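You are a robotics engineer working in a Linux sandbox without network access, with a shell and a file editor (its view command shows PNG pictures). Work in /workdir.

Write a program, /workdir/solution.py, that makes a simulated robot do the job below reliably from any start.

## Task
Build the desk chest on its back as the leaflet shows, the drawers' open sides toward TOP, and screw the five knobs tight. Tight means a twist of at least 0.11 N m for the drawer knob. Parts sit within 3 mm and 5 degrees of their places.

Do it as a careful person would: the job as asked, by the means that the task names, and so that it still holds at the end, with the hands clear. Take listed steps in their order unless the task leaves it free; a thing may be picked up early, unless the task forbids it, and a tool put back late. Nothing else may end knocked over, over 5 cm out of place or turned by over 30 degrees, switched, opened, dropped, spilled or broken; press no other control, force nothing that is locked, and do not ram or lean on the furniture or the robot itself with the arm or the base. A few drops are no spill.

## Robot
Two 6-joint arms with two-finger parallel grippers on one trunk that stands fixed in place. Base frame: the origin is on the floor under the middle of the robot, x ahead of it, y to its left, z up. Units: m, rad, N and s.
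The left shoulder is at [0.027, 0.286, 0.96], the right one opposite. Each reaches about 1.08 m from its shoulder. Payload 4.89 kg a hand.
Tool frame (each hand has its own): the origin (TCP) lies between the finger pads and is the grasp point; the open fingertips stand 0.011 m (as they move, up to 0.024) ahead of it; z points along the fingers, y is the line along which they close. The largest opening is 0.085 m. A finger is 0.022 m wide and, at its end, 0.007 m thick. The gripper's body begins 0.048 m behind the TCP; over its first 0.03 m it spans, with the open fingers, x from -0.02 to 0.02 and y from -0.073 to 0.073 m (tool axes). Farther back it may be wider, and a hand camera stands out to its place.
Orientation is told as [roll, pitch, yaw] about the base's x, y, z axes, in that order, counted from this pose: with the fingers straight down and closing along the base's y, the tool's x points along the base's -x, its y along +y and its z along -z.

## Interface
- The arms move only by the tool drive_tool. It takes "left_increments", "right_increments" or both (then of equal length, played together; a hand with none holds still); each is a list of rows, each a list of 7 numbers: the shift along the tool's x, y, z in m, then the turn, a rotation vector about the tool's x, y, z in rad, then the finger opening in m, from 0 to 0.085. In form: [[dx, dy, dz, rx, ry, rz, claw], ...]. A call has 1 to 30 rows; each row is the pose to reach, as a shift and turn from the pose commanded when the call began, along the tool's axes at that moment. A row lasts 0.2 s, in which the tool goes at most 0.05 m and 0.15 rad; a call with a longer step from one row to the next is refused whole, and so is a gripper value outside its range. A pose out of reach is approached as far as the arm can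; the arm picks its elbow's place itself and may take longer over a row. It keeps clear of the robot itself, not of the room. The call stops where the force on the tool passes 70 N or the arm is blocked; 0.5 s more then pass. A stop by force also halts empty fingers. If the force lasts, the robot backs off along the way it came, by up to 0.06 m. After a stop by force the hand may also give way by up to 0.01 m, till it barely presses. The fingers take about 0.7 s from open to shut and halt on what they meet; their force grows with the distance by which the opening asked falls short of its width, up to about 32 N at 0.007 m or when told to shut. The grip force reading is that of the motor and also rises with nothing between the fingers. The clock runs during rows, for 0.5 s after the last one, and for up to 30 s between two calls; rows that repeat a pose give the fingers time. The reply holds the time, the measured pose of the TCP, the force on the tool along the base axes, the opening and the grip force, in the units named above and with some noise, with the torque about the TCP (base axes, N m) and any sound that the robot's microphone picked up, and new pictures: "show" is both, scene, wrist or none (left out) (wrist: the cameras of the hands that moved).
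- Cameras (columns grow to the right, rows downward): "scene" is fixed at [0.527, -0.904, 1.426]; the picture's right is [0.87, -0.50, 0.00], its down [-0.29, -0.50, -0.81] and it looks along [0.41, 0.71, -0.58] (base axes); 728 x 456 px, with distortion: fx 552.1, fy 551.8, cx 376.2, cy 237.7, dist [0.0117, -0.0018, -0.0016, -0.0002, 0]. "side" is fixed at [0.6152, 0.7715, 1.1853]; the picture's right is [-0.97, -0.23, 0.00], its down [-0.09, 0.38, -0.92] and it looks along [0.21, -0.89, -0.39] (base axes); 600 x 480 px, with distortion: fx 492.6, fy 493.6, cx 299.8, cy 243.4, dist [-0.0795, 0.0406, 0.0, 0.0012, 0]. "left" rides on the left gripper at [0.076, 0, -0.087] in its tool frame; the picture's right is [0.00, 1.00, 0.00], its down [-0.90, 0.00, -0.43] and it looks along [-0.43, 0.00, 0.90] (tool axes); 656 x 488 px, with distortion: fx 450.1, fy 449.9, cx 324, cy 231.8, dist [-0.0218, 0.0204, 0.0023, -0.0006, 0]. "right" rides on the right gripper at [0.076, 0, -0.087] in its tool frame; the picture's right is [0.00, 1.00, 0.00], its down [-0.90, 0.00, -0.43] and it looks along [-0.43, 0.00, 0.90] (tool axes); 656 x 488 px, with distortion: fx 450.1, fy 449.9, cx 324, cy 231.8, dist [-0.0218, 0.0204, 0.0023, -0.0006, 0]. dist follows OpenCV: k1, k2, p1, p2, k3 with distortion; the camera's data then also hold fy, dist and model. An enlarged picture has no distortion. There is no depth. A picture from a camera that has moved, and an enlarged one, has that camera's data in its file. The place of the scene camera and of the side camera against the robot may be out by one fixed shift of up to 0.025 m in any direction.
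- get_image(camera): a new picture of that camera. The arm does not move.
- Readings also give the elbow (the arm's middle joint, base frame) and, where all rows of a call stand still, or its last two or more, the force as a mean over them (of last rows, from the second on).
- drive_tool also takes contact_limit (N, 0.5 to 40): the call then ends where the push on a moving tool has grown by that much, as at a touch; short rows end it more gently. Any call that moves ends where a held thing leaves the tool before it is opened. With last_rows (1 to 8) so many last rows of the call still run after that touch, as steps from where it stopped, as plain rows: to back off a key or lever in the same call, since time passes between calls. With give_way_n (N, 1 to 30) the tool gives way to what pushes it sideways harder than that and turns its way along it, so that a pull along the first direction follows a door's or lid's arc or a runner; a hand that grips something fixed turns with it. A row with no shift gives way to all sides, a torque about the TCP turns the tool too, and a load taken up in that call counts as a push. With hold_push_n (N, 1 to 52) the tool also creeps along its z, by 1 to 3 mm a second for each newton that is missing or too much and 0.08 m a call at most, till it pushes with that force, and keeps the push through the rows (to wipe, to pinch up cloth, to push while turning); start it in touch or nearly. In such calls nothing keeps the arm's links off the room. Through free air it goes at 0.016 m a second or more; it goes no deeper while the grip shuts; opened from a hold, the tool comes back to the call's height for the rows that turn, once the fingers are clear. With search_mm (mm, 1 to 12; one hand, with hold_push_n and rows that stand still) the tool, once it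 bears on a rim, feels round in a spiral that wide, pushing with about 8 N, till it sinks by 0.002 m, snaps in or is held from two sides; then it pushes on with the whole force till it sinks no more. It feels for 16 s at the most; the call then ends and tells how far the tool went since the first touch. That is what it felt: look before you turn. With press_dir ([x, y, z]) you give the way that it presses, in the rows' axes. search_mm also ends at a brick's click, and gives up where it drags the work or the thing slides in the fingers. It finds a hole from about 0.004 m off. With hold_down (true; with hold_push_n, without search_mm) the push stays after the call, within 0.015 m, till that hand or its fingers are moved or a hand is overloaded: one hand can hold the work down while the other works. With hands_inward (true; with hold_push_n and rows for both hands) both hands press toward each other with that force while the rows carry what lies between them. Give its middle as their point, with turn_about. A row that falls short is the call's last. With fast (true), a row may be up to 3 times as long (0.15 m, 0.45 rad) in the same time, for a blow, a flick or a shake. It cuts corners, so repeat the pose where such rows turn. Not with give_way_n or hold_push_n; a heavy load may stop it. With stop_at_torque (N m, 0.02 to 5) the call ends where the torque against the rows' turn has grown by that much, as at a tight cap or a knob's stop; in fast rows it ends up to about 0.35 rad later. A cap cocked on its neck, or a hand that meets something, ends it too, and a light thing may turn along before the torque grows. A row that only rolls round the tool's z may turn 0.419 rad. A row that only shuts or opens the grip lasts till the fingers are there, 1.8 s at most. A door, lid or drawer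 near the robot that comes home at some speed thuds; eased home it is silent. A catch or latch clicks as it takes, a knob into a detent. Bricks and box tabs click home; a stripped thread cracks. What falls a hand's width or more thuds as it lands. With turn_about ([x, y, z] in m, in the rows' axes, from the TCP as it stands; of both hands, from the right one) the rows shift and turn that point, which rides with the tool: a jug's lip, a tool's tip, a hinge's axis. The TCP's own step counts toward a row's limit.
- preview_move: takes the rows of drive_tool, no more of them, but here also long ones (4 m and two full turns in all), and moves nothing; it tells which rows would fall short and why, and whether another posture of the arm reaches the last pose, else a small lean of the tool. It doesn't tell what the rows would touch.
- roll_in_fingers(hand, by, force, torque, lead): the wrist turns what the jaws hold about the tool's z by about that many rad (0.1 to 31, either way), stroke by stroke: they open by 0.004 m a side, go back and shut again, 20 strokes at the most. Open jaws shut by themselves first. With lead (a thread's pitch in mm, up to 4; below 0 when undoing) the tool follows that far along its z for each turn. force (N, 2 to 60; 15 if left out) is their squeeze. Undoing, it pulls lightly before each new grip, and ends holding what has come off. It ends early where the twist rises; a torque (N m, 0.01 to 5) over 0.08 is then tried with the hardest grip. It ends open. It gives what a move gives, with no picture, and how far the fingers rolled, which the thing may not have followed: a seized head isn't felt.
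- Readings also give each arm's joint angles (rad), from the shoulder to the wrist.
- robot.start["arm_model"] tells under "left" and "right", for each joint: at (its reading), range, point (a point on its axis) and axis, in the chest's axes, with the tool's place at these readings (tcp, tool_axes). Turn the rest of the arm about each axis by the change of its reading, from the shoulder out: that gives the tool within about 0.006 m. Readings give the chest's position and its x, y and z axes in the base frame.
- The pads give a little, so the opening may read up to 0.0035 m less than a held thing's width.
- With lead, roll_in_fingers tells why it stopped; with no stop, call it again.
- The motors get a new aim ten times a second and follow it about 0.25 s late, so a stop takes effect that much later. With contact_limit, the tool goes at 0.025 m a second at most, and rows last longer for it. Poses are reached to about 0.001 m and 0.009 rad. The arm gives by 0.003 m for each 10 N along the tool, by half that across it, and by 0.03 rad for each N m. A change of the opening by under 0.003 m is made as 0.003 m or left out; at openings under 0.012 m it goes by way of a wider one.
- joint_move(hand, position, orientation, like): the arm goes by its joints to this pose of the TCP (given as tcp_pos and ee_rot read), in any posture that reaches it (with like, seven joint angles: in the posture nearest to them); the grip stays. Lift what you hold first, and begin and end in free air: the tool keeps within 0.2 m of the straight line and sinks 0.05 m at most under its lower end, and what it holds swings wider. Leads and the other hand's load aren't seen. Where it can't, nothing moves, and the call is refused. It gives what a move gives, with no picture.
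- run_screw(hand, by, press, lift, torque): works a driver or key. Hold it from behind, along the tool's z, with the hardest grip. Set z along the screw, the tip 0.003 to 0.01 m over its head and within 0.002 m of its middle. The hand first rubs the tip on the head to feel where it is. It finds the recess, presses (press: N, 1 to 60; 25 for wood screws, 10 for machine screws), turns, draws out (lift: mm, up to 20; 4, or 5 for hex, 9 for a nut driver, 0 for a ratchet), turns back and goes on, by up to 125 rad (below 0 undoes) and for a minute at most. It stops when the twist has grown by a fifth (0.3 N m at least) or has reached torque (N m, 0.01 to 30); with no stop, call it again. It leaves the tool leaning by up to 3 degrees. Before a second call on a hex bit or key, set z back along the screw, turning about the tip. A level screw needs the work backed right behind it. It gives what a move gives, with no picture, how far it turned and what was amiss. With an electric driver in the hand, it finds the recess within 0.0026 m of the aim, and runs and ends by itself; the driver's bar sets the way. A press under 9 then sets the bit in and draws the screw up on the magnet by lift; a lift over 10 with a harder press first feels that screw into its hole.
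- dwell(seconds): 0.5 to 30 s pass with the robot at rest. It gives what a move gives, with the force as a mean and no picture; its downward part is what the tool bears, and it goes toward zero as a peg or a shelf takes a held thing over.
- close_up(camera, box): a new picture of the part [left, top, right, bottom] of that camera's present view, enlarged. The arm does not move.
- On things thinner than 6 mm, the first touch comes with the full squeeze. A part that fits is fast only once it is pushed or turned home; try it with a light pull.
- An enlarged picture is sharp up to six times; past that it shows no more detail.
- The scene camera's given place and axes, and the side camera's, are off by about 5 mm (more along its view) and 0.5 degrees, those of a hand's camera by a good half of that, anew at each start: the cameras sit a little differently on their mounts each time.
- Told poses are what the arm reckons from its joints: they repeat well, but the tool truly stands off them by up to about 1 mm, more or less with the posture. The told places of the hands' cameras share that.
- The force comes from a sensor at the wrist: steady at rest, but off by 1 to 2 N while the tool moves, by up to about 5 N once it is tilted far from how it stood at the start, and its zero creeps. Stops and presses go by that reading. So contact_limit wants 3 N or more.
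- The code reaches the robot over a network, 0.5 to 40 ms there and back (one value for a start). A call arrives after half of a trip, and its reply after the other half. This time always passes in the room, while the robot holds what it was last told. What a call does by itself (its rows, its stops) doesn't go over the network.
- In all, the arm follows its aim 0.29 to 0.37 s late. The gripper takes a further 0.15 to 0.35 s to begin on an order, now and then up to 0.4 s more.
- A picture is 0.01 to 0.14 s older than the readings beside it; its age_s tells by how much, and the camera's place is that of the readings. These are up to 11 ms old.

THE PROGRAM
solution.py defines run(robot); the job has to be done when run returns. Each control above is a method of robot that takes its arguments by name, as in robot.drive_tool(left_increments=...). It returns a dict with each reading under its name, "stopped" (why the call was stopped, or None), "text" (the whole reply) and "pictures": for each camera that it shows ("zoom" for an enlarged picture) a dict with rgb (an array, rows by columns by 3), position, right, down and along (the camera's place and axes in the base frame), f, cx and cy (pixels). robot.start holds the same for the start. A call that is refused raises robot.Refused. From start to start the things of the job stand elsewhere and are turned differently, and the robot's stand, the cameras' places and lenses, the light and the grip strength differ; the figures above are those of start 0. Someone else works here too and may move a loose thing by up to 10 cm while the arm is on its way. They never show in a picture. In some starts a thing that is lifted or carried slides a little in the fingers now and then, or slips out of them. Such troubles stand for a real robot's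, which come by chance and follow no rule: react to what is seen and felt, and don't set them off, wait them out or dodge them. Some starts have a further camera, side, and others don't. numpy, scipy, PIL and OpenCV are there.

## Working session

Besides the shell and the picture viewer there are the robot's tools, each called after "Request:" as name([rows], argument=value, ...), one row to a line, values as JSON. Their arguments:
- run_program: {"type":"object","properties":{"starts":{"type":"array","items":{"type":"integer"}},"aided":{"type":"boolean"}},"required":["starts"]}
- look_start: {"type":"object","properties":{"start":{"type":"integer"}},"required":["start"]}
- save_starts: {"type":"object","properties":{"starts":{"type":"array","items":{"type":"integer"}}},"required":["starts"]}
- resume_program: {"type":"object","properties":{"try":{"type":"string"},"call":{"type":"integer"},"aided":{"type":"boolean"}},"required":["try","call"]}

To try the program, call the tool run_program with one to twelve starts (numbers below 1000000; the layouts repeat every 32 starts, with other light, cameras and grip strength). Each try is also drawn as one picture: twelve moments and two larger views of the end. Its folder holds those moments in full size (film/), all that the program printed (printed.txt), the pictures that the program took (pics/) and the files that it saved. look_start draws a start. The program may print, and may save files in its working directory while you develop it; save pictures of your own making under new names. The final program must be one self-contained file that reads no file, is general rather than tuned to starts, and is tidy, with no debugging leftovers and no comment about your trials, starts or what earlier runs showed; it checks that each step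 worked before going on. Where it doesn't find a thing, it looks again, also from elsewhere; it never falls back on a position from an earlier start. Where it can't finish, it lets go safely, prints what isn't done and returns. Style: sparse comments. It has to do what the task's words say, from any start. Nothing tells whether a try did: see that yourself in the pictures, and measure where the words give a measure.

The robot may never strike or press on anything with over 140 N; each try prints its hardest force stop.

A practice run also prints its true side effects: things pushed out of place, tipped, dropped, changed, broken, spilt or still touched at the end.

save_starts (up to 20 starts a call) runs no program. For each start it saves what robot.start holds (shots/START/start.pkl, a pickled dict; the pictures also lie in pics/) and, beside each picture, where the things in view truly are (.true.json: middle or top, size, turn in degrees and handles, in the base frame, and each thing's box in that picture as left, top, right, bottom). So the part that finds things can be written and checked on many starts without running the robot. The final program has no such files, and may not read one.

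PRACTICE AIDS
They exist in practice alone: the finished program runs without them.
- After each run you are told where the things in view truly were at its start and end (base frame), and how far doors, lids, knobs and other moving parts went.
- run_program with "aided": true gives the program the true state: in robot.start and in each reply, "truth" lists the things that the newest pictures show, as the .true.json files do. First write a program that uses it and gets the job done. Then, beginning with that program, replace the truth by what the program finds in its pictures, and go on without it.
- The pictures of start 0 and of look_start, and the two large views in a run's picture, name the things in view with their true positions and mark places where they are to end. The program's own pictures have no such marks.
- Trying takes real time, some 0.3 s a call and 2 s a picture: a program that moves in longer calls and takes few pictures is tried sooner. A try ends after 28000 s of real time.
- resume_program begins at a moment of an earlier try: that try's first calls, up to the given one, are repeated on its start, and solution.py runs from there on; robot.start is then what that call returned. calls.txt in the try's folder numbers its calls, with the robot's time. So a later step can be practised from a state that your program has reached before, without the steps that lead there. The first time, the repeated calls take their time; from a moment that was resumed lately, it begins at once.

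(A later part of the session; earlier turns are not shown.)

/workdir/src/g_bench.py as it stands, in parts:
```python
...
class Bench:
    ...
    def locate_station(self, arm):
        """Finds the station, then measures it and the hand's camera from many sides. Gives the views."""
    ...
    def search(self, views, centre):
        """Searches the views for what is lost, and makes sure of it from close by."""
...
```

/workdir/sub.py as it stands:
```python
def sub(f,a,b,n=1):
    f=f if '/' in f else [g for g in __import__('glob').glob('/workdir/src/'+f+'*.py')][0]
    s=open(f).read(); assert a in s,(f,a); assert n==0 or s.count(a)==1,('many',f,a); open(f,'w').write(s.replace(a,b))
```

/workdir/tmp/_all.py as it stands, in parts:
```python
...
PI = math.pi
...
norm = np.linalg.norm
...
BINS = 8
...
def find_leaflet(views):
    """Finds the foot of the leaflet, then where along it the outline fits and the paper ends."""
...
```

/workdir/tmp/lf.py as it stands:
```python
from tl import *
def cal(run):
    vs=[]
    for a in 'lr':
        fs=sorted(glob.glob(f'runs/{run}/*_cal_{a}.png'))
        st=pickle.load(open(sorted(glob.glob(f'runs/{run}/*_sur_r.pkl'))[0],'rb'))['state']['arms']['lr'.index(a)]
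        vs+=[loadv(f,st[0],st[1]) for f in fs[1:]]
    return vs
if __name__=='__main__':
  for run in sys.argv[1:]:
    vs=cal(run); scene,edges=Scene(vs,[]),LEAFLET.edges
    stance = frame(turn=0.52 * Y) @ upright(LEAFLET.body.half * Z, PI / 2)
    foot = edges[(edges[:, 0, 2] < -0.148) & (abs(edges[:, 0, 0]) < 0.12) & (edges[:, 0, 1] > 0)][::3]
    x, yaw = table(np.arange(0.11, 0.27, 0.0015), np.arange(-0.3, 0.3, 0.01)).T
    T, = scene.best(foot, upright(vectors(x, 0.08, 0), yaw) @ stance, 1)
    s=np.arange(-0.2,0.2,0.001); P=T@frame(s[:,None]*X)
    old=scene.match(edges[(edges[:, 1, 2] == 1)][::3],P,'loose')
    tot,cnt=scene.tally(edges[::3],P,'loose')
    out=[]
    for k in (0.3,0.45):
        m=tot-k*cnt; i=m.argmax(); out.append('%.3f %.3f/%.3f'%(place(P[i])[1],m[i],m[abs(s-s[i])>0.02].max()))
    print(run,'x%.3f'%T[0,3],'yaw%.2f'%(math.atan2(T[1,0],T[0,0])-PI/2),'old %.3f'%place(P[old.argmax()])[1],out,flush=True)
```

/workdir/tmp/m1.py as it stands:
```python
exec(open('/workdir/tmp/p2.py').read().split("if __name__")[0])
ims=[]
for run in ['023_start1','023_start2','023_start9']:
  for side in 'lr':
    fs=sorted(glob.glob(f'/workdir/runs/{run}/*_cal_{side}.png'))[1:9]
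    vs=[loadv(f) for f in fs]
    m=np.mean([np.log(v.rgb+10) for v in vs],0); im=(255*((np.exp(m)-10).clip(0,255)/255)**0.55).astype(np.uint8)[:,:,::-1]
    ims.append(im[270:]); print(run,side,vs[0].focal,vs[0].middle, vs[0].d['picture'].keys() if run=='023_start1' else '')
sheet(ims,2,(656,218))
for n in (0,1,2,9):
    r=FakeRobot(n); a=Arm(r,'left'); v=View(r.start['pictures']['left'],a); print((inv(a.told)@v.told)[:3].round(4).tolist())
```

```bash
cd /workdir && cat src/c_vision.py
```

```text
# ---------------------------------------------------------------- pictures

BINS = 8


def redness(rgb):
    return (rgb[..., 0] - rgb[..., 1]) / (rgb[..., 0] + rgb[..., 1] + 10)


def yellowness(rgb):
    return (rgb[..., 1] - rgb[..., 2]) / (rgb[..., 1] + rgb[..., 2] + 10)


def sample(image, pixels):
    flat = pixels.reshape(-1, 2).astype(np.float32)
    rows = np.resize(flat, (len(flat) // 512 + 1, 512, 2))
    values = cv2.remap(image, rows[..., 0], rows[..., 1], cv2.INTER_LINEAR, borderMode=cv2.BORDER_REPLICATE)
    return values.reshape(-1, *image.shape[2:])[:len(flat)].reshape(pixels.shape[:-1] + image.shape[2:])


def told_pose(picture):
    axes = np.stack([picture["right"], picture["down"], picture["along"]], 1)
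    return frame(picture["position"], Rotation.from_matrix(axes).as_rotvec())


class View:
    """A hand camera's picture, without distortion, and the poses of camera and tool in the station frame."""

    def __init__(self, picture, arm):
        self.focal = np.array([picture["f"], picture.get("fy", picture["f"])])
        self.middle = np.array([picture["cx"], picture["cy"]])
        self.size = np.array(picture["rgb"].shape[1::-1])
        lens = np.c_[np.r_[np.diag(self.focal), [[0, 0]]], [*self.middle, 1]]
        maps = cv2.initUndistortRectifyMap(lens, np.array(picture.get("dist", [0.0] * 5)), None, lens, self.size, cv2.CV_32F)
        self.rgb = cv2.remap(picture["rgb"].astype(np.float32), *maps, cv2.INTER_CUBIC, borderMode=cv2.BORDER_REPLICATE).clip(0)
        self.told, self.cast = arm.told, arm.cast
        self.locate(arm)
        self.fingers = np.zeros(self.size[::-1], np.uint8)
        self.hide(self.tool, arm.gap)

    def hide(self, hand, gap):
        """Marks what a hand at that pose covers."""
        centres, radii = hand_balls(gap)
        for centre, radius in zip(carry(hand, centres[:-4]), radii):
            depth = (centre - self.eye) @ self.pose[:3, 2]
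            if depth > 0.02:
                size = int((radius + 0.003) / depth * self.focal[0])
                cv2.circle(self.fingers, self.project(centre).astype(int).tolist(), size, 1, -1)

    def locate(self, arm):
        self.tool = inv(arm.station) @ self.told
        self.pose = self.tool @ arm.camera @ arm.mount

    @property
    def eye(self):
        return place(self.pose)

    def project(self, points, pose=None):
        pose = self.pose if pose is None else pose
        local = (np.asarray(points, float) - place(pose)) @ pose[:3, :3]
        return local[..., :2] / np.maximum(local[..., 2:], 1e-3) * self.focal + self.middle

    def rays(self, pixels):
        return vectors(*np.moveaxis((pixels - self.middle) / self.focal, -1, 0), 1) @ self.pose[:3, :3].T

    def shows(self, points, border=3):
        pixels = self.project(points)
        return np.all((pixels >= border) & (pixels < self.size - border), -1) & (sample(self.fingers, pixels) == 0)

    def colours(self, points):
        return sample(self.rgb, self.project(points))

    def hues(self, rgb):
        """How much redder and how much yellower than the back panel the colours are."""
        return np.moveaxis(-np.diff(np.log(rgb + 5)) - self.cast, -1, 0)

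    @cached_property
    def tones(self):
        """Brightness and two colour differences, on a logarithmic scale."""
        return np.log(self.rgb + 20) @ np.float32([[1 / 3, 1, 0.5], [1 / 3, -1, 0.5], [1 / 3, 0, -1]])

    @cached_property
    def contrast(self):
        """The strength of an edge at each pixel, from 0 to 255, for each direction that it may run in."""
        x, y = np.meshgrid(*[np.arange(-5, 6)] * 2)
        layers = []
        for angle in np.arange(BINS) * PI / BINS:
            along, across = x * math.cos(angle) + y * math.sin(angle), y * math.cos(angle) - x * math.sin(angle)
            kernel = across * np.exp(-across ** 2 / 1.8 - along ** 2 / 10)
            layers.append(norm(cv2.filter2D(self.tones, -1, kernel * 2 / abs(kernel).sum()), axis=-1))
        layers = np.array(layers)
        layers *= np.clip(4 * layers / (layers.max(0) + 1e-6) - 2.4, 0, 1)
        return (255 * layers / (layers + 0.08)).astype(np.uint8)

    @cached_property
    def ridges(self):
        """The same, on the middle lines of the edges alone."""
        layers = []
        for k, layer in enumerate(self.contrast):
            across = [(1, 0), (1, -1), (0, 1), (1, 1)][round(k * 4 / BINS) % 4]
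            beside = [np.roll(layer, np.multiply(across, way), (0, 1)) for way in (-1, 1)]
            layers.append(layer * (layer >= np.maximum(*beside)))
        return np.array(layers)

    @cached_property
    def segments(self):
        """The ends of the straight edges in the picture."""
        layers = [np.clip(128 + 110 * (layer - np.median(layer)), 0, 255) for layer in np.moveaxis(self.tones, -1, 0)[:2]]
        found = [cv2.createLineSegmentDetector().detect(layer.astype(np.uint8))[0] for layer in layers]
        ends = np.concatenate([lines.reshape(-1, 2, 2) for lines in found if lines is not None] + [np.zeros((0, 2, 2))])
        return ends[norm(ends[:, 1] - ends[:, 0], axis=1) > 12]


def direction_bin(along):
    return np.rint(np.arctan2(along[..., 1], along[..., 0]) * (BINS / PI)).astype(int) % BINS


class Sight:
    """A view together with what is known to stand in it, which hides other things and accounts for edges."""

    def __init__(self, view, known):
        self.view = view
        self.depth = np.full(view.fingers[::2, ::2].shape, np.inf)
        rays = view.rays(vectors(*np.indices(self.depth.shape)[::-1]) * 2 + 0.5)
        for box in FIXTURES[1:] + [box for shape, T in known for box in shape.boxes(T)]:
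            pixels = np.clip(view.project(corners(box)) / 2, 0, view.size // 2).astype(int)
            window = tuple(slice(low, high + 1) for low, high in zip(pixels.min(0)[::-1], pixels.max(0)[::-1]))
            self.depth[window] = np.minimum(self.depth[window], ray_hits(box, view.eye, rays[window]))
        self.depth[view.fingers[::2, ::2] > 0] = -1
        self.depth[:2], self.depth[-2:], self.depth[:, :2], self.depth[:, -2:] = -1, -1, -1, -1
        self.taken = np.zeros(view.contrast.shape, np.uint8)
        for shape, T in known:
            pixels, along, seen = self.trace(shape.edges, T)
            for pixel, way in zip(pixels[seen], along[seen]):
                for k in direction_bin(way) + np.array([-1, 0, 1]):
                    cv2.line(self.taken[k % BINS], *np.rint([pixel - 2 * way, pixel + 2 * way]).astype(int).tolist(), 1, 3)

    def lookup(self, image, pixels, *layer):
        column, row = np.moveaxis(np.clip(np.rint(pixels), 0, np.array(image.shape[:-3:-1]) - 1).astype(int), -1, 0)
        return image[(*layer, row, column)]

    def in_front(self, pixels, depths):
        return (depths < self.lookup(self.depth, pixels / 2 - 0.25) + 0.004) & (depths > 0.02)

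    def sees(self, points):
        return self.in_front(self.view.project(points), (points - self.view.eye) @ self.view.pose[:3, 2])

    def trace(self, edges, T):
        """Pixels of the edges' points, the way that a millimetre of edge runs there, and which points show."""
        view = self.view
        relative = inv(view.pose) @ T
        local, ways = carry(relative, edges[:, 0]), edges[:, 1] @ np.swapaxes(relative[..., :3, :3], -1, -2)
        depths = np.maximum(local[..., 2:], 1e-3)
        flat = local[..., :2] / depths
        pixels = flat * view.focal + view.middle
        along = (ways[..., :2] - flat * ways[..., 2:]) / depths * (view.focal / 1000)
        eye = np.einsum("...j,...jk->...k", view.eye - place(T), T[..., :3, :3])
        facing = np.maximum(*(eye @ edges[:, k].T - np.sum(edges[:, 0] * edges[:, k], -1) for k in (2, 3)))
        return pixels, along, (facing > 0.04 * depths[..., 0]) & self.in_front(pixels, depths[..., 0])

    def spread(self, slack):
        """How well an edge that nothing known accounts for lies near each pixel, from 0 to 255."""
        fresh = (self.view.ridges >> self.taken).reshape(-1, self.view.size[0])
        wide = [cv2.dilate(fresh, cv2.getStructuringElement(cv2.MORPH_ELLIPSE, (2 * r + 1,) * 2)) for r in (slack - 1, slack)]
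        return (wide[0] // 2 + wide[1] // 2).reshape(self.taken.shape)

    @cached_property
    def loose(self):
        return self.spread(3)

    @cached_property
    def tight(self):
        return self.spread(2)


class Scene:
    """Finds shapes in several views."""

    def __init__(self, views, known):
        self.sights = [Sight(view, known) for view in views]
        self.solids = [BENCH, PANEL, *STOPS] + [box for shape, T in known for box in shape.boxes(T)]
        self.flats = [RACK] + [Box(T @ frame(-0.1 * Y), shape.body.half + 0.106 * Y) for shape, T in known if shape is LEAFLET]

    def tally(self, edges, poses, maps="tight"):
        """For each pose, how much of the edges lies on edges in the pictures, and how much of them shows."""
        total, count = np.zeros((2,) + poses.shape[:-2])
        for sight in self.sights:
            pixels, along, seen = sight.trace(edges, poses)
            weights = seen * np.minimum(norm(along, axis=-1), 1) / len(edges) / len(self.sights)
            total += np.sum(sight.lookup(getattr(sight, maps), pixels, direction_bin(along)) * weights, -1) / 255
            count += weights.sum(-1)
        return total, count

    def match(self, edges, poses, maps="tight"):
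        total, count = self.tally(edges, poses, maps)
        return total / (count + 0.04)

    def tinted(self, shape, T):
        """The share of the shape's surface that has the right colour, for the worst of its colours."""
        shares = []
        for tint, points in shape.skin.items():
            right = [True, True]
            for sight in self.sights:
                pixels, _, seen = sight.trace(points, T)
                rgb = sample(sight.view.rgb, pixels[seen])
                right.extend(tint(*sight.view.hues(rgb[rgb[:, 0] < 245])))
            shares.append(np.mean(right))
        return min(shares)

    def score(self, shape, T):
        return self.match(shape.edges, T) * min(1, 0.4 + 0.75 * self.tinted(shape, T))

    def best(self, edges, poses, count, maps="loose"):
        scores = np.concatenate([self.match(edges, part, maps) for part in np.array_split(poses, len(poses) // 2000 + 1)])
        return poses[np.argsort(-scores)[:count]]

    def refine(self, shape, T, freedom=(0.004,) * 3 + (0.05,) * 3, axes=np.eye(4), slacks=(5, 4, 3, 2, 1.5, 1.5)):
        """Draws the pose onto the nearest edges. The freedom is that of shifts and turns in axes fixed to the shape."""
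        moved = np.zeros(6)
        for slack in slacks:
            offsets, rows, pivot = np.arange(-slack - 1, slack + 1.1, 0.5), [], T @ axes
            for sight in self.sights:
                view = sight.view
                pixels, along, seen = sight.trace(shape.edges, T)
                if not seen.any():
                    continue
                points, pixels, along = carry(T, shape.edges[seen, 0]), pixels[seen], along[seen]
                across = unit(along[:, ::-1] * (1, -1))
                spots = pixels[:, None] + offsets[:, None] * across[:, None]
                spots[..., 1] += direction_bin(along)[:, None] * view.size[1]
                profile = sample(view.contrast.reshape(-1, view.size[0]), spots) / 255
                left, here, right = profile[:, :-4], profile[:, 2:-2], profile[:, 4:]
                crest = (here >= profile[:, 1:-3]) & (here > profile[:, 3:-1])
                merit = here * crest * np.exp(-0.5 * (offsets[2:-2] / slack) ** 2)
                at = np.arange(len(points)), merit.argmax(1)
                fraction = (right - left)[at] / (4 * here - 2 * left - 2 * right + 1e-6)[at]
                miss = offsets[2:-2][at[1]] + np.clip(fraction, -0.5, 0.5)
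                pull = vectors(*(across * view.focal).T, -np.sum(across * (pixels - view.middle), 1))
                pull = pull @ view.pose[:3, :3].T / ((points - view.eye) @ view.pose[:3, 2])[:, None] @ pivot[:3, :3]
                rows.append(np.c_[pull, np.cross(carry(inv(pivot), points), pull), miss, merit[at] ** 2])
            if not rows:
                break
            slopes, misses, merits = np.split(np.concatenate(rows), [6, 7], 1)
            stiffness, step = 4 / np.square(np.maximum(freedom, 1e-6)), np.zeros((6, 1))
            for width in (2, 0.7, 0.4, 0.3):
                weighted = slopes * merits / (1 + ((misses - slopes @ step) / (width * slack)) ** 2) ** 2
                step = np.linalg.solve(weighted.T @ slopes + np.diag(stiffness),
                                       weighted.T @ misses - (stiffness * moved)[:, None])
            moved += step[:, 0]
            T = pivot @ frame(*step.reshape(2, 3)) @ inv(axes)
        return T

    def lines(self, centre, reach, count):
        """Straight edges in space, near the centre, on which the views agree."""
        sides = []
        for sight in self.sights:
            ends = sight.view.segments
            middles, bins = ends.mean(1), direction_bin(ends[:, 1] - ends[:, 0])
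            rays = unit(sight.view.rays(ends))
            near = norm(np.cross(centre - sight.view.eye, unit(rays.sum(1))), axis=1) < reach + 0.05
            keep = near & (sight.lookup(sight.taken, middles, bins) == 0) & (sight.lookup(sight.depth, middles / 2) > 0)
            sides.append((sight.view.eye, rays[keep], unit(np.cross(rays[keep, 0], rays[keep, 1]))))
        found = [np.zeros((0, 2, 3))]
        for (eye, rays, planes), (other_eye, other_rays, other_planes) in itertools.permutations(sides, 2):
            lengths = (other_planes @ (other_eye - eye)) / (rays @ other_planes.T + 1e-9)
            ends = np.swapaxes(eye + lengths[..., None] * rays[:, :, None], 1, 2)
            inside = (norm(ends.mean(2) - centre, axis=-1) < reach) & (ends[..., 2].min(-1) > -0.004)
            mine, theirs = np.nonzero(inside & (abs(planes @ other_planes.T) < 0.97) & (ends[..., 2].max(-1) < 0.22))
            ends = ends[mine, theirs]
            aim, span = unit(ends.mean(1) - other_eye), other_rays[theirs]
            found.append(ends[np.sum((aim - span[:, 0]) * (aim - span[:, 1]), 1) < 0])
        ends = np.concatenate(found)
        points = ends[:, :1] + np.linspace(0.1, 0.9, 6)[:, None] * (ends[:, 1:] - ends[:, :1])
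        free = clearance(points[:, ::5, None], 0, self.solids + [RACK], 0.005).max(1) > 0.004
        ends, points, support = ends[free], points[free], np.zeros(free.sum())
        for sight in self.sights:
            pixels = sight.view.project(points)
            values = sight.lookup(sight.tight, pixels, direction_bin(pixels[:, -1] - pixels[:, 0])[:, None]) / 255
            support += np.mean((np.minimum(values, 0.6) - 0.2) * sight.sees(points), 1)
        lengths = norm(ends[:, 1] - ends[:, 0], axis=1)
        worth, lines = (support - 0.7) * np.sqrt(lengths) * (lengths < 0.26), []
        while len(lines) < count and len(worth) and worth.max() > 0:
            lines.append(ends[worth.argmax()])
            worth[np.minimum(*(norm(ends - line, axis=-1).max(1) for line in (lines[-1], lines[-1][::-1]))) < 0.008] = 0
        return lines

    def fits(self, shape, poses):
        """Whether the shape would be clear of what is known, and be neither a slot of the rack nor a drawing."""
        proud = clearance(place(poses)[..., None, :], shape.body.half.min(), self.flats, 0.001) > -0.004
        return proud & (clearance(carry(poses, shape.core), 0, self.solids, 0.001) > -0.002)

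    def box_poses(self, shape, lines):
        """Poses of the shape's body with a corner at the end of a line and an edge along it."""
        poses, spin = [np.zeros((0, 4, 4))], frame(turn=np.arange(0, 2 * PI, 0.06)[:, None] * X)
        for a, b in lines + [line[::-1] for line in lines]:
            along = unit(b - a)
            side = unit(np.cross(along, Z if abs(along[2]) < 0.9 else X))
            corner = np.r_[np.c_[along, side, np.cross(along, side), a], [[0, 0, 0, 1]]]
            for order in itertools.permutations(range(3)):
                half = shape.body.half[list(order)]
                if 0.5 * half[0] < norm(b - a) < 2 * half[0] + 0.008:
                    inner = frame(half)
                    inner[:3, :3] = np.eye(3)[list(order)] * np.linalg.det(np.eye(3)[list(order)])
                    poses.append(corner @ spin @ inner)
        return np.concatenate(poses)

    def box_candidates(self, shape, lines):
        half = shape.body.half
        outline = np.array(prism_edges(rectangle(*2 * half[:2]), -half[2], half[2], half.max() / 3))
        poses = self.box_poses(shape, lines)
        poses = self.best(outline, poses[place(poses)[:, 2] - abs(poses[:, 2, :3]) @ half > -0.005], 1500)
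        poses = poses[self.fits(shape, poses @ inv(shape.body.pose))][:500]
        return (poses[:, None] @ shape.variants @ inv(shape.body.pose)).reshape(-1, 4, 4)

    def standing_drawers(self, shape, centre, reach):
        """Places where a brown front of that size lies at the height of a standing drawer."""
        step, (length, width, height) = 0.002, shape.body.half
        grid = level_grid((*centre[:2], DRAWER_HEIGHT - 0.002), reach, step)
        total, seen = np.zeros((2,) + grid.shape[:2], np.float32)
        for sight in self.sights:
            rgb, shown = sight.view.colours(grid), sight.view.shows(grid)
            total += np.clip((redness(rgb) - 0.6 * yellowness(rgb)) / 0.08, -0.2, 1) * shown
            seen += shown
        yaws, scores = np.arange(0, PI, PI / 36), []
        for yaw in yaws:
            x, y, _ = abs(np.moveaxis(carry(upright(0 * Z, -yaw), level_grid(0 * Z, 0.075, step)), -1, 0))
            beyond = np.maximum(x - length, y - width)
            rim, ring = (beyond > -0.010) & (beyond < -0.001), (beyond > 0.003) & (beyond < 0.011)
            parts = [(0.5, beyond < 0), (0.5, rim), (-0.5, ring & (x > length)), (-0.5, ring & (y > width))]
            kernel = sum(weight * mask / mask.sum() for weight, mask in parts)
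            scores.append(cv2.filter2D(total / np.maximum(seen, 1), -1, kernel))
        spots, yaws = grid.reshape(-1, 3) * (1, 1, 0) + height * Z, yaws[np.argmax(scores, 0)].ravel()
        return [upright(spots[k], yaws[k]) for k in peaks((np.max(scores, 0) * (seen > 0)).ravel(), spots, 0.3, 0.05)]

    def brass_spots(self, centre, reach, top=0.125):
        """Places that look like brass in all views."""
        x, y = (np.arange(-r, r + 0.001, 0.005) for r in np.broadcast_to(reach, 2))
        spots = table(centre[0] + x, centre[1] + y, np.arange(0.0115, top, 0.005))
        votes, seen = np.zeros((2, len(spots)))
        for sight in self.sights:
            view = sight.view
            shiny = np.float32(brass(*view.hues(view.rgb)) | (view.rgb[..., 1] > 250))
            pixels, shown = view.project(spots), sight.sees(spots)
            blob = cv2.GaussianBlur(shiny, (0, 0), 5) - 0.7 * cv2.blur(shiny, (70, 70))
            votes, seen = votes + sight.lookup(blob, pixels) * shown, seen + shown
        votes = votes / (seen + 0.7) * (clearance(spots[:, None], 0.007, self.solids, 0.001) > 0)
        return spots[list(itertools.islice(peaks(votes, spots, 0.2, 0.018), 10))]

    def knob_at(self, spot):
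        """The pose of a knob near the spot: standing, on its head or lying, unless it is clearly none of these."""
        fits, shifts = [], frame(spot + table(*[(-0.003, 0, 0.003)] * 3))[:, None]
        for tilts, give in ((0,), 0), ((PI,), 0), ((1.33,), 0), (np.arange(1, 12) * PI / 12, 0.2):
            attitudes = [upright(0 * Z, yaw) @ frame(turn=tilt * Y) for tilt in tilts
                         for yaw in np.linspace(0, 2 * PI, 1 + round(24 * math.sin(tilt)), False)]
            for T in distinct(KNOB, self.best(KNOB.edges[::2], (shifts @ attitudes).reshape(-1, 4, 4), 100), 3):
                freedom = (0.004,) * 3 + (give, give, 0.2 * (len(attitudes) > 1))
                T = self.refine(KNOB, T, freedom, level_axes(T), (4, 3, 2, 1.5))
                fits.append((self.score(KNOB, T) - 0.3 * give, T))
        T = max(fits, key=lambda fit: fit[0])[1]
        return T @ upright(0 * Z, math.atan2(T[2, 1], T[2, 0]))

    def variant(self, shape, T):
        """The best fit among the ways that the shape can lie in the box that it fills at T."""
        poses = [self.refine(shape, T @ shape.body.pose @ turn @ inv(shape.body.pose), slacks=(3, 2, 1.5, 1.5))
                 for turn in shape.variants]
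        total, count = self.tally(shape.edges, np.array(poses))
        return poses[np.argmax(total * [min(1, 0.4 + 0.75 * self.tinted(shape, T)) for T in poses] - 0.35 * count)]

    def open_side(self, shape, T):
        """Counts the views that show a standing drawer open toward its -y, less those that show it open toward its +y."""
        votes, (length, width, top) = 0, shape.body.half
        middle, under = np.linspace(-1, 1, 15) * (length - 0.012), top - np.linspace(0.014, 0.022, 5)
        for sight in self.sights:
            eye = carry(inv(T), sight.view.eye)
            side, rim = np.sign(eye[1]), length - np.array([0.002, 0.003])
            patches = [carry(T, table(x, side * width, z)) for x, z in
                       ((middle, under), (middle, top - np.array([0.004, 0.005, 0.006])), (rim, under), (-rim, under))]
            points = np.concatenate(patches)
            if abs(eye[1]) > 0.3 * norm(eye) and sight.sees(points).all():
                inside, front, *rims = (math.log(np.median(sight.view.colours(patch)[:, 1]) + 5) for patch in patches)
                votes -= side * (inside - min(rims) < -0.3 and inside - front < 0.75)
                votes += side * (inside - min(rims) > -0.12 and inside - front > 0.8)
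        return votes

    def ranked(self, shape, poses):
        return sorted([(self.score(shape, T), T) for T in poses if self.fits(shape, T)], key=lambda pair: -pair[0])

    def search(self, shape, centre, reach, count=10):
        """Likely poses of the shape near the centre, each with its score, the best first."""
        if shape is KNOB:
            return self.ranked(KNOB, map(self.knob_at, self.brass_spots(centre, reach)))
        poses = self.box_candidates(shape, self.lines(centre, reach, 5 * count))
        poses = distinct(shape, self.best(shape.edges[::3], poses, len(poses)), count)
        return self.ranked(shape, [self.variant(shape, self.refine(shape, T)) for T in poses])


def level_axes(T):
    """Axes in the frame of T that are those of the station."""
    return inv(T) @ frame(place(T))


def peaks(scores, places, least, apart):
    scores = scores.copy()
    while scores.max() > least:
        best = scores.argmax()
        yield best
        scores[norm(places - places[best], axis=-1) < apart] = least


def distinct(shape, poses, count):
    """The first few of the poses that are not nearly the same as one before them."""
    chosen = []
    while len(poses) and len(chosen) < count:
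        chosen.append(poses[0])
        relative, half = inv(poses[0]) @ poses, shape.body.half
        if shape is KNOB:
            swing = 0.012 * norm(relative[:, :3, 2] - Z, axis=1)
        else:
            swing = abs(abs(relative[:, :3, :3]) @ half - half).max(1)
        poses = poses[norm(place(relative), axis=1) + swing > 0.008]
    return chosen


def find_stud(view, front, within=0.004):
    """The foot of a grey stud near that point of a drawer's front, if one shows."""
    step = 0.00025
    grid = level_grid(front + STUD / 2 * Z, within + 0.009, step)
    if not view.shows(grid[::8, ::8]).all():
        return None
    rgb = view.colours(grid)
    warmth = (rgb[..., 0] - rgb[..., 2]) / (rgb[..., 0] + rgb[..., 2] + 10)
    sight = front - view.eye
    lean, at = sight[:2] / sight[2] * STUD / 2, level_grid(0 * Z, 0.009, step)[..., :2]
    radius = norm(at - np.clip(at @ lean / (lean @ lean + 1e-12), -1, 1)[..., None] * lean, axis=-1)
    stud, ring = radius < 0.0029, (radius > 0.0031) & (radius < 0.005)
    scores = cv2.filter2D(warmth, -1, (ring / ring.sum() - stud / stud.sum()).astype(np.float32))
    scores[norm((grid - front)[..., :2], axis=-1) > within] = 0
    return grid[np.unravel_index(scores.argmax(), scores.shape)] - STUD / 2 * Z if scores.max() > 0.1 else None


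def find_leaflet(views):
    """Finds the foot of the leaflet, then where along it the outline fits and the paper ends."""
    scene, edges = Scene(views, []), LEAFLET.edges
    stance = frame(turn=0.52 * Y) @ upright(LEAFLET.body.half * Z, PI / 2)
    foot = edges[(edges[:, 0, 2] < -0.148) & (abs(edges[:, 0, 0]) < 0.12) & (edges[:, 0, 1] > 0)][::3]
    x, yaw = table(np.arange(0.11, 0.27, 0.0015), np.arange(-0.3, 0.3, 0.01)).T
    T, = scene.best(foot, upright(vectors(x, 0.08, 0), yaw) @ stance, 1)
    poses = T @ frame(np.arange(-0.2, 0.2, 0.001)[:, None] * X)
    total, count = scene.tally(edges[::3], poses, "loose")
    inner, outer = (carry(poses, table((-half, half), 0, np.arange(-0.145, 0, 0.005))) for half in (0.205, 0.218))
    paper = np.sum([np.clip(np.log((view.colours(inner)[..., 2] + 20) / (view.colours(outer)[..., 2] + 20)), -0.25, 0.25)
                    * view.shows(inner) * view.shows(outer) for view in views], (0, 2))
    return scene.refine(LEAFLET, poses[np.argmax(sum(merit / abs(merit).max() for merit in (total - 0.3 * count, paper)))])
```

```bash
cd /workdir && cat runs/0[45]*/log.txt | grep -E "search .*_close_" | python3 -c "
import sys,re,numpy as np,collections
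d=collections.defaultdict(list)
for l in sys.stdin:
    m=re.search(r'_close_. ([a-z ]+) \[[^\]]*\] \[([^\]]*)\].*truth\[([^\]]*)\]',l)
    if not m or not m[2]: continue
    s=float(m[2].split(',')[0]); e=np.linalg.norm([float(v) for v in m[3].split()])
    d[m[1],e<12].append(s)
for k in sorted(d): print(k,' '.join('%d'%round(100*s) for s in sorted(d[k])))
"; sed -n 1,173p src/dev.py | grep -n -A14 "def _search\|search" | head -60
```

```text
('divider', np.False_) 51 53 54
('divider', np.True_) 68 71
('foot', np.True_) 69
('knob', np.False_) 48 49 51 51 54 56 58 59 60 61 62 68 73 75 75
('knob', np.True_) 43 51 58 59 62 63 67 68 69 72 72 75
('shelf', np.False_) 22 27 28 33 34 35 35 38 41 43
('shelf', np.True_) 53 68 69 71
('side', np.False_) 17 20 22 23 23 23 24 25 25 27 28 28 28 30 30 31 33 37 37 39 39 40 40 41 41 43 44 44 45 45 45 46 46 50
('side', np.True_) 47 50 51 59 64 64 64 65 66 66 67 67 67 68 68 69 70 71
('small drawer', np.False_) 30 38 44 49 52
('small drawer', np.True_) 55 56 57 62 65 65 66 67 69 70 70 71 72 72 74 74 77 77 78 78
('top', np.True_) 67 70 72 72 74 74
('wide drawer', np.True_) 58 58 61 67 67 69 70 71 72 73 73 74 74 74 74 74 75 75 75 76 76 76 76 76 76 77
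77:for o, n, t in ((Bench, 'locate_station', 'cal'), (Bench, 'survey', 'sur'), (Bench, 'study', 'study'), (Bench, 'review', 'rev'), (Bench, 'search', 'close'),
78-                (G, 'take', 'take'), (G, 'regard', 'held'), (Bench, 'locate_stud', 'stud'), (G, 'set_on', 'seton'), (Bench, 'confirm', 'home')): tagged(o, n, t)
79-@hook(Bench, 'check')
80-def _(old, self, thing, views):
81-    before, sc = thing.pose, Scene(views, self.known(thing))
82-    r = old(self, thing, views)
83-    T = sc.refine(thing.shape, thing.pose) if thing.seat else thing.pose
84-    L(' check', views[-1].name, thing.shape.name, 'LOST' if thing.lost else 'seated' if thing.seat else 'ok', 's%.2f' % sc.score(thing.shape, T), 'vis%.2f' % sc.tally(thing.shape.edges, T)[1], diff(before, T), nearest(thing.shape, T))
85-    return r
86:@hook(Scene, 'search')
87-def _(old, self, shape, centre, reach, *a):
88-    t = time.time(); r = old(self, shape, centre, reach, *a)
89:    L(' search', self.sights[-1].view.name, shape.name, centre.round(3), [round(float(s), 2) for s, _ in r[:3]], *([r[0][1], nearest(shape, r[0][1])] if r else []), '%.0fs' % (time.time() - t))
90-    return r
91-@hook(Scene, 'open_side')
92-def _(old, *a):
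93-    r = old(*a); L(' votes', r); return r
94-@hook(Bench, 'survey')
95-def _(old, self):
96-    old(self); L('SURVEY lost:', [t.shape.name for t in self.lost()])
97-@hook(Planner, 'best')
98-def _(old, self, aside=False):
99-    t = time.time(); p = old(self, aside)
100-    def desc(g): return '%s w%.0f tip%s tilt%.2f' % (g.arm.name[0], g.width * 1000, np.round(carry(g.hold, (0, 0, fingertip(g.width))) * 1000).astype(int), np.arccos(min(1, -g.tool[2, 2])))
101-    L('PLAN', self.shape.name, self.thing.pose, 'aside' * aside, *(['NONE'] if p is None else ['%.2f' % p.cost, desc(p.take), '->', p.seat.name if p.seat else short(p.put.pose)]))
102-    return p
103-@hook(G, 'close_on')
```

```bash
cd /workdir && python3 - <<'E'
from sub import sub
sub('c_','''    @cached_property
    def tones(self):''','''    def tones(self):''')
sub('c_','''        layers = []
        for angle in np.arange(BINS) * PI / BINS:''','''        tones, layers = self.tones(), []
        for angle in np.arange(BINS) * PI / BINS:''')
sub('c_','cv2.filter2D(self.tones, -1','cv2.filter2D(tones, -1')
sub('c_','np.moveaxis(self.tones, -1, 0)[:2]]','np.moveaxis(self.tones(), -1, 0)[:2]]')
sub('c_','''    @cached_property
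    def ridges(self):''','''    def ridges(self):''')
sub('c_','(self.view.ridges >> self.taken)','(self.view.ridges() >> self.taken)')
sub('j_','''        views = [view for arm in self.bench.arms for view in self.bench.locate_station(arm)]
        self.bench.leaflet = find_leaflet(views)
''','''        self.bench.leaflet = find_leaflet([view for arm in self.bench.arms for view in self.bench.locate_station(arm)])
''')
E
grep -n "tones\|ridges" src/*.py tl.py tmp/lf.py; PYTHONPATH=.:$PYTHONPATH python3 tmp/m1.py x
```

```text
src/c_vision.py:79:    def tones(self):
src/c_vision.py:87:        tones, layers = self.tones(), []
src/c_vision.py:91:            layers.append(norm(cv2.filter2D(tones, -1, kernel * 2 / abs(kernel).sum()), axis=-1))
src/c_vision.py:96:    def ridges(self):
src/c_vision.py:108:        layers = [np.clip(128 + 110 * (layer - np.median(layer)), 0, 255) for layer in np.moveaxis(self.tones(), -1, 0)[:2]]
src/c_vision.py:163:        fresh = (self.view.ridges() >> self.taken).reshape(-1, self.view.size[0])
import rss 93 peak 92
bench rss 98 peak 98
views 18 rss 180 peak 180
leaflet rss 306 peak 345
[0.2819 0.1016 0.1334]
del rss 253 peak 345
survey rss 257 peak 345
hemmed rss 258 peak 345
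plan side rss 258 peak 345
plan floor rss 258 peak 345
plan divider rss 258 peak 345
plan foot rss 258 peak 345
plan wide drawer rss 258 peak 345
plan small drawer rss 258 peak 345
plan knob rss 258 peak 345
lane rss 258 peak 398
search rss 270 peak 398
search rss 270 peak 398
search rss 270 peak 398
```

```bash
cd /workdir && awk '/regard 127/{f=1} /check 137_home/{f=0} f' runs/055_start120/log.txt | cut -c1-165 | tail -42
```

```text
    358 l t836 26 T[-0.0705 -0.0494  0.1714][ 0.42  0.41 -1.53] e [ -3.5   2.2   0.2 -16.6  -5.4  -3.4] F [-0.2  1.5 -1.5] M [-0.25 -0.02 -0.02] b-0.17 g 0.0120 m0.0
    359 l t838 5 T[-0.0705 -0.0491  0.1696][ 0.42  0.41 -1.53] e [ -3.5   2.5   0.4 -17.6  -5.4  -3.4] F [ 0.2  1.9 -0.7] M [-0.26 -0.03 -0.  ] b-0.07 g 0.0120 m0.00
    360 l t844 26 T[-0.0703 -0.0493  0.1692][ 0.42  0.41 -1.53] e [ -3.3   2.3  -0.  -16.6  -5.4  -4.4] F [-0.1  1.2 -1.8] M [-0.18 -0.02 -0.03] b-0.16 g 0.0120 m0.0
    361 l t846 5 T[-0.0698 -0.0492  0.1683][ 0.42  0.42 -1.53] e [ -2.8   2.4   1.1 -17.6  -3.7  -3.3] F [-0.5  2.6  1. ] M [-0.34 -0.03 -0.06] b0.06 g 0.0120 m0.001
    362 l t852 26 T[-0.0702 -0.0496  0.1672][ 0.42  0.41 -1.53] e [ -3.2   2.   -0.  -16.6  -5.4  -3.4] F [-0.4  1.7 -1.6] M [-0.25 -0.03 -0.04] b-0.16 g 0.0120 m0.0
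 regard 131 False s0.39/0.53 d[-3.  -0.1 -0. ][ 0 98  0] TAKEN truth[0 1 0] y90.0 t173
    365 l t856 6 T[-0.0709 -0.0482  0.1875][ 0.43  0.41 -1.53] e [ -3.9   3.4   0.3 -17.6 -11.4  -8. ] F [-0.3  2.  -1.7] M [-0.28 -0.03 -0.06] b-0.16 g 0.0120 m0.00
    366 l t857 1 T[-0.0713 -0.048   0.1864][ 0.43  0.41 -1.53] e [  -1.3    6.2    8.7 -112.8   -9.3   -8.4] F [-0.5  1.3 -1.6] M [-0.2  -0.05 -0.05] b-0.16 g 0.0120
    367 l t858 1 T[-0.0719 -0.0488  0.1849][ 0.45  0.42 -1.53] e [ -1.9   5.4   7.2 -96.8 -15.3  -8.4] F [-0.5  1.5 -1.4] M [-0.27 -0.04 -0.05] b-0.19 g 0.0120 m-0.0
    368 l t859 1 T[-0.0733 -0.0485  0.1844][ 0.46  0.43 -1.53] e [ -3.3   5.7   6.7 -87.8 -15.9 -11.1] F [ 0.1  1.6 -1.4] M [-0.25  0.01 -0.  ] b-0.16 g 0.0120 m0.00
    369 l t860 1 T[-0.074  -0.0482  0.1824][ 0.46  0.43 -1.53] e [ -4.    6.    4.7 -80.8 -12.6  -9.8] F [-0.4  2.  -1.5] M [-0.3  -0.05 -0.04] b-0.17 g 0.0120 m-0.0
    370 l t862 1 T[-0.0746 -0.0478  0.1814][ 0.47  0.44 -1.53] e [ -4.6   6.4   3.7 -68.8 -16.7  -9.8] F [-0.6  1.8 -1.3] M [-0.29 -0.07 -0.07] b-0.18 g 0.0120 m0.00
    371 l t862 1 T[-0.0746 -0.0477  0.1811][ 0.48  0.44 -1.53] e [ -4.6   6.5   3.4 -63.8 -18.3 -13. ] F [-0.7  1.6 -0.9] M [-0.3  -0.06 -0.07] b-0.18 g 0.0120 m0.00
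    372 l t864 6 T[-0.0746 -0.0477  0.1811][ 0.48  0.44 -1.53] e [ -4.6   6.5   3.4 -63.8 -18.2 -13. ] F [-0.8  1.9 -0.9] M [-0.33 -0.07 -0.08] b-0.17 g 0.0120 m0.00
    373 l t867 7 T[-0.0747 -0.0478  0.1749][ 0.47  0.45 -1.53] e [ -4.7   6.4   3.2 -61.8 -14.2 -10.1] F [-0.5  1.5 -1.1] M [-0.27 -0.06 -0.06] b-0.18 g 0.0120 m0.00
    374 l t869 5 T[-0.0744 -0.0481  0.1736][ 0.47  0.45 -1.53] e [ -4.4   6.1   3.9 -61.8 -14.2 -10.1] F [-0.5  1.8 -1.5] M [-0.27 -0.05 -0.06] b-0.17 g 0.0120 m0.00
    375 l t870 5 T[-0.0748 -0.0488  0.1709][ 0.47  0.45 -1.53] e [ -4.8   5.4   3.2 -61.8 -14.2 -10.1] F [-0.3  1.8 -1.4] M [-0.27 -0.04 -0.03] b-0.17 g 0.0120 m0.00
    376 l t872 5 T[-0.0748 -0.0487  0.1698][ 0.47  0.45 -1.53] e [ -4.8   5.5   4.1 -62.8 -14.2 -10.1] F [-0.7  2.4 -0.4] M [-0.32 -0.04 -0.07] b-0.06 g 0.0120 m0.00
    377 l t878 26 T[-0.0749 -0.0489  0.169 ][ 0.47  0.45 -1.53] e [ -4.9   5.3   3.3 -61.8 -15.   -9.7] F [-0.5  1.4 -1.5] M [-0.24 -0.06 -0.05] b-0.19 g 0.0120 m0.0
 regard 133 False s0.52/0.52 d[-0.1 -0.1  0.4][ 0 25  0] TAKEN truth[0 1 0] y89.0 t175
    380 l t882 5 T[-0.075  -0.0466  0.1887][ 0.48  0.44 -1.53] e [ -5.    7.6   3.  -64.8 -18.3 -13. ] F [-0.2  1.6 -1.9] M [-0.25 -0.03 -0.02] b-0.21 g 0.0120 m-0.0
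    381 l t884 1 T[-0.0744 -0.0447  0.1808][ 0.5   0.46 -1.52] e [ -5.9   7.9   3.5 -63.5 -22.  -14.4] F [-0.5  1.6 -1.3] M [-0.28 -0.06 -0.04] b-0.20 g 0.0120 m-0.0
    382 l t885 1 T[-0.075  -0.0451  0.1801][ 0.5   0.46 -1.52] e [ -6.5   7.5   2.8 -63.5 -22.  -14.4] F [-0.3  1.8 -0.8] M [-0.34 -0.03 -0.04] b-0.19 g 0.0120 m0.00
    383 l t886 1 T[-0.0749 -0.0451  0.1802][ 0.5   0.46 -1.52] e [ -6.4   7.5   2.9 -63.5 -22.  -14.4] F [-0.5  1.9 -1.4] M [-0.3  -0.05 -0.05] b-0.19 g 0.0120 m0.00
    384 l t887 1 T[-0.0749 -0.0451  0.1802][ 0.5   0.46 -1.52] e [ -6.4   7.5   2.9 -63.5 -22.  -14.4] F [-0.3  1.9 -1.3] M [-0.31 -0.03 -0.04] b-0.19 g 0.0120 m0.00
    385 l t888 1 T[-0.0749 -0.0451  0.1802][ 0.5   0.46 -1.52] e [ -6.4   7.5   2.9 -63.5 -22.  -14.4] F [-0.5  1.7 -1.1] M [-0.3  -0.05 -0.06] b-0.19 g 0.0120 m0.00
    386 l t889 1 T[-0.0749 -0.0451  0.1802][ 0.5   0.46 -1.52] e [ -6.4   7.5   2.9 -63.5 -22.  -14.4] F [-0.5  1.8 -1.1] M [-0.31 -0.06 -0.06] b-0.19 g 0.0120 m0.00
    387 l t891 6 T[-0.0749 -0.0451  0.1802][ 0.5   0.46 -1.52] e [ -6.4   7.5   2.9 -63.5 -22.  -14.4] F [-0.2  1.7 -1.3] M [-0.28 -0.02 -0.03] b-0.19 g 0.0120 m0.00
    388 l t893 7 T[-0.0745 -0.0451  0.1736][ 0.5   0.46 -1.52] e [ -6.    7.5   2.3 -63.5 -22.  -14.4] F [-0.3  1.8 -1.2] M [-0.3  -0.02 -0.04] b-0.19 g 0.0120 m0.00
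    389 l t895 5 T[-0.0741 -0.0455  0.1723][ 0.5   0.46 -1.52] e [ -5.6   7.1   3.  -63.5 -22.  -14.4] F [-0.3  1.5 -1.5] M [-0.24 -0.01 -0.04] b-0.19 g 0.0120 m0.00
    390 l t897 5 T[-0.0746 -0.0458  0.1701][ 0.5   0.46 -1.52] e [ -6.1   6.8   2.8 -63.5 -22.  -14.4] F [ 0.   1.4 -1.7] M [-0.22  0.02 -0.02] b-0.20 g 0.0120 m0.00
    391 l t899 5 T[-0.0741 -0.0462  0.169 ][ 0.5   0.46 -1.52] e [ -5.6   6.4   3.7 -65.5 -22.  -14.4] F [-0.4  2.3  0.1] M [-0.37 -0.01 -0.03] b-0.09 g 0.0120 m0.00
    392 l t905 26 T[-0.0747 -0.0457  0.1683][ 0.5   0.46 -1.52] e [ -6.2   6.9   3.  -65.5 -22.  -14.4] F [-0.5  1.5 -0.2] M [-0.37 -0.01 -0.06] b-0.21 g 0.0120 m0.0
 regard 135 True s0.55/0.55 d[ 0.  -0.   0.1][ 0 16  0] TAKEN truth[0 1 0] y89.0 t175
    395 l t909 17 T[-0.0755 -0.0449  0.1468][ 0.5   0.46 -1.52] e [ -0.8   0.8  63.5 -60.5 -23.6 -15.6] F [-0.8  1.6  2.2] M [-0.19 -0.02 -0.09] b0.18 g 0.0120 m0.00
    396 l t910 1 T[-0.0806 -0.0403  0.1478][ 0.5   0.46 -1.52] e [ -5.9   5.4  -0.  -63.5 -22.  -14.4] F [ 0.2  1.7 -1.2] M [-0.25  0.05 -0.  ] b-0.15 g 0.0120 m0.01
    397 l t912 13 T[-0.0809 -0.0398  0.1455][ 0.51  0.46 -1.52] e [ -0.3   0.5  62.2 -56.5 -24.4 -13.3] F [-0.1  2.   0.6] M [-0.17 -0.03 -0.06] b0.12 g 0.0120 m0.01
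    398 l t913 1 T[-0.0854 -0.0374  0.1476][ 0.5   0.45 -1.53] e [ -4.8   2.9   1.1 -69.6 -27.5 -22.5] F [ 1.  -4.9  0. ] M [-0.41 -0.18 -0.34] b-1.00 g 0.0120 m0.02
    399 l t914 1 T[-0.0857 -0.0375  0.1476][ 0.5   0.45 -1.53] e [ -5.1   2.7   1.1 -70.5 -26.  -21.3] F [-0.3  2.   0.5] M [-0.22 -0.04 -0.05] b0.06 g 0.0317 m0.023
    400 l t916 5 T[-0.0892 -0.0615  0.1871][ 0.49  0.45 -1.53] e [ -8.6  10.    1.6 -70.5 -22.  -16.3] F [-0.6  1.3  0.4] M [-0.16 -0.04 -0.04] b0.03 g 0.0317 m-0.00
    401 l t920 11 T[-0.1254  0.0884  0.2831][-0.11 -0.17 -0.98] e [ -7.1  15.   -8.  -63.3 -23.6 -12.1] F [-0.  -1.3  0.1] M [ 0.17 -0.01  0.01] b-0.02 g 0.0851 m0.1
    403 l t923 12 T[-0.1626  0.01    0.288 ][-0.05 -0.14  0.02] e [ -5.4  12.1  -3.  -50.1 -11.5 -10. ] F [-0.6 -0.4  0.5] M [ 0.06 -0.11  0.01] b-0.03 g 0.0851 m0.1
```

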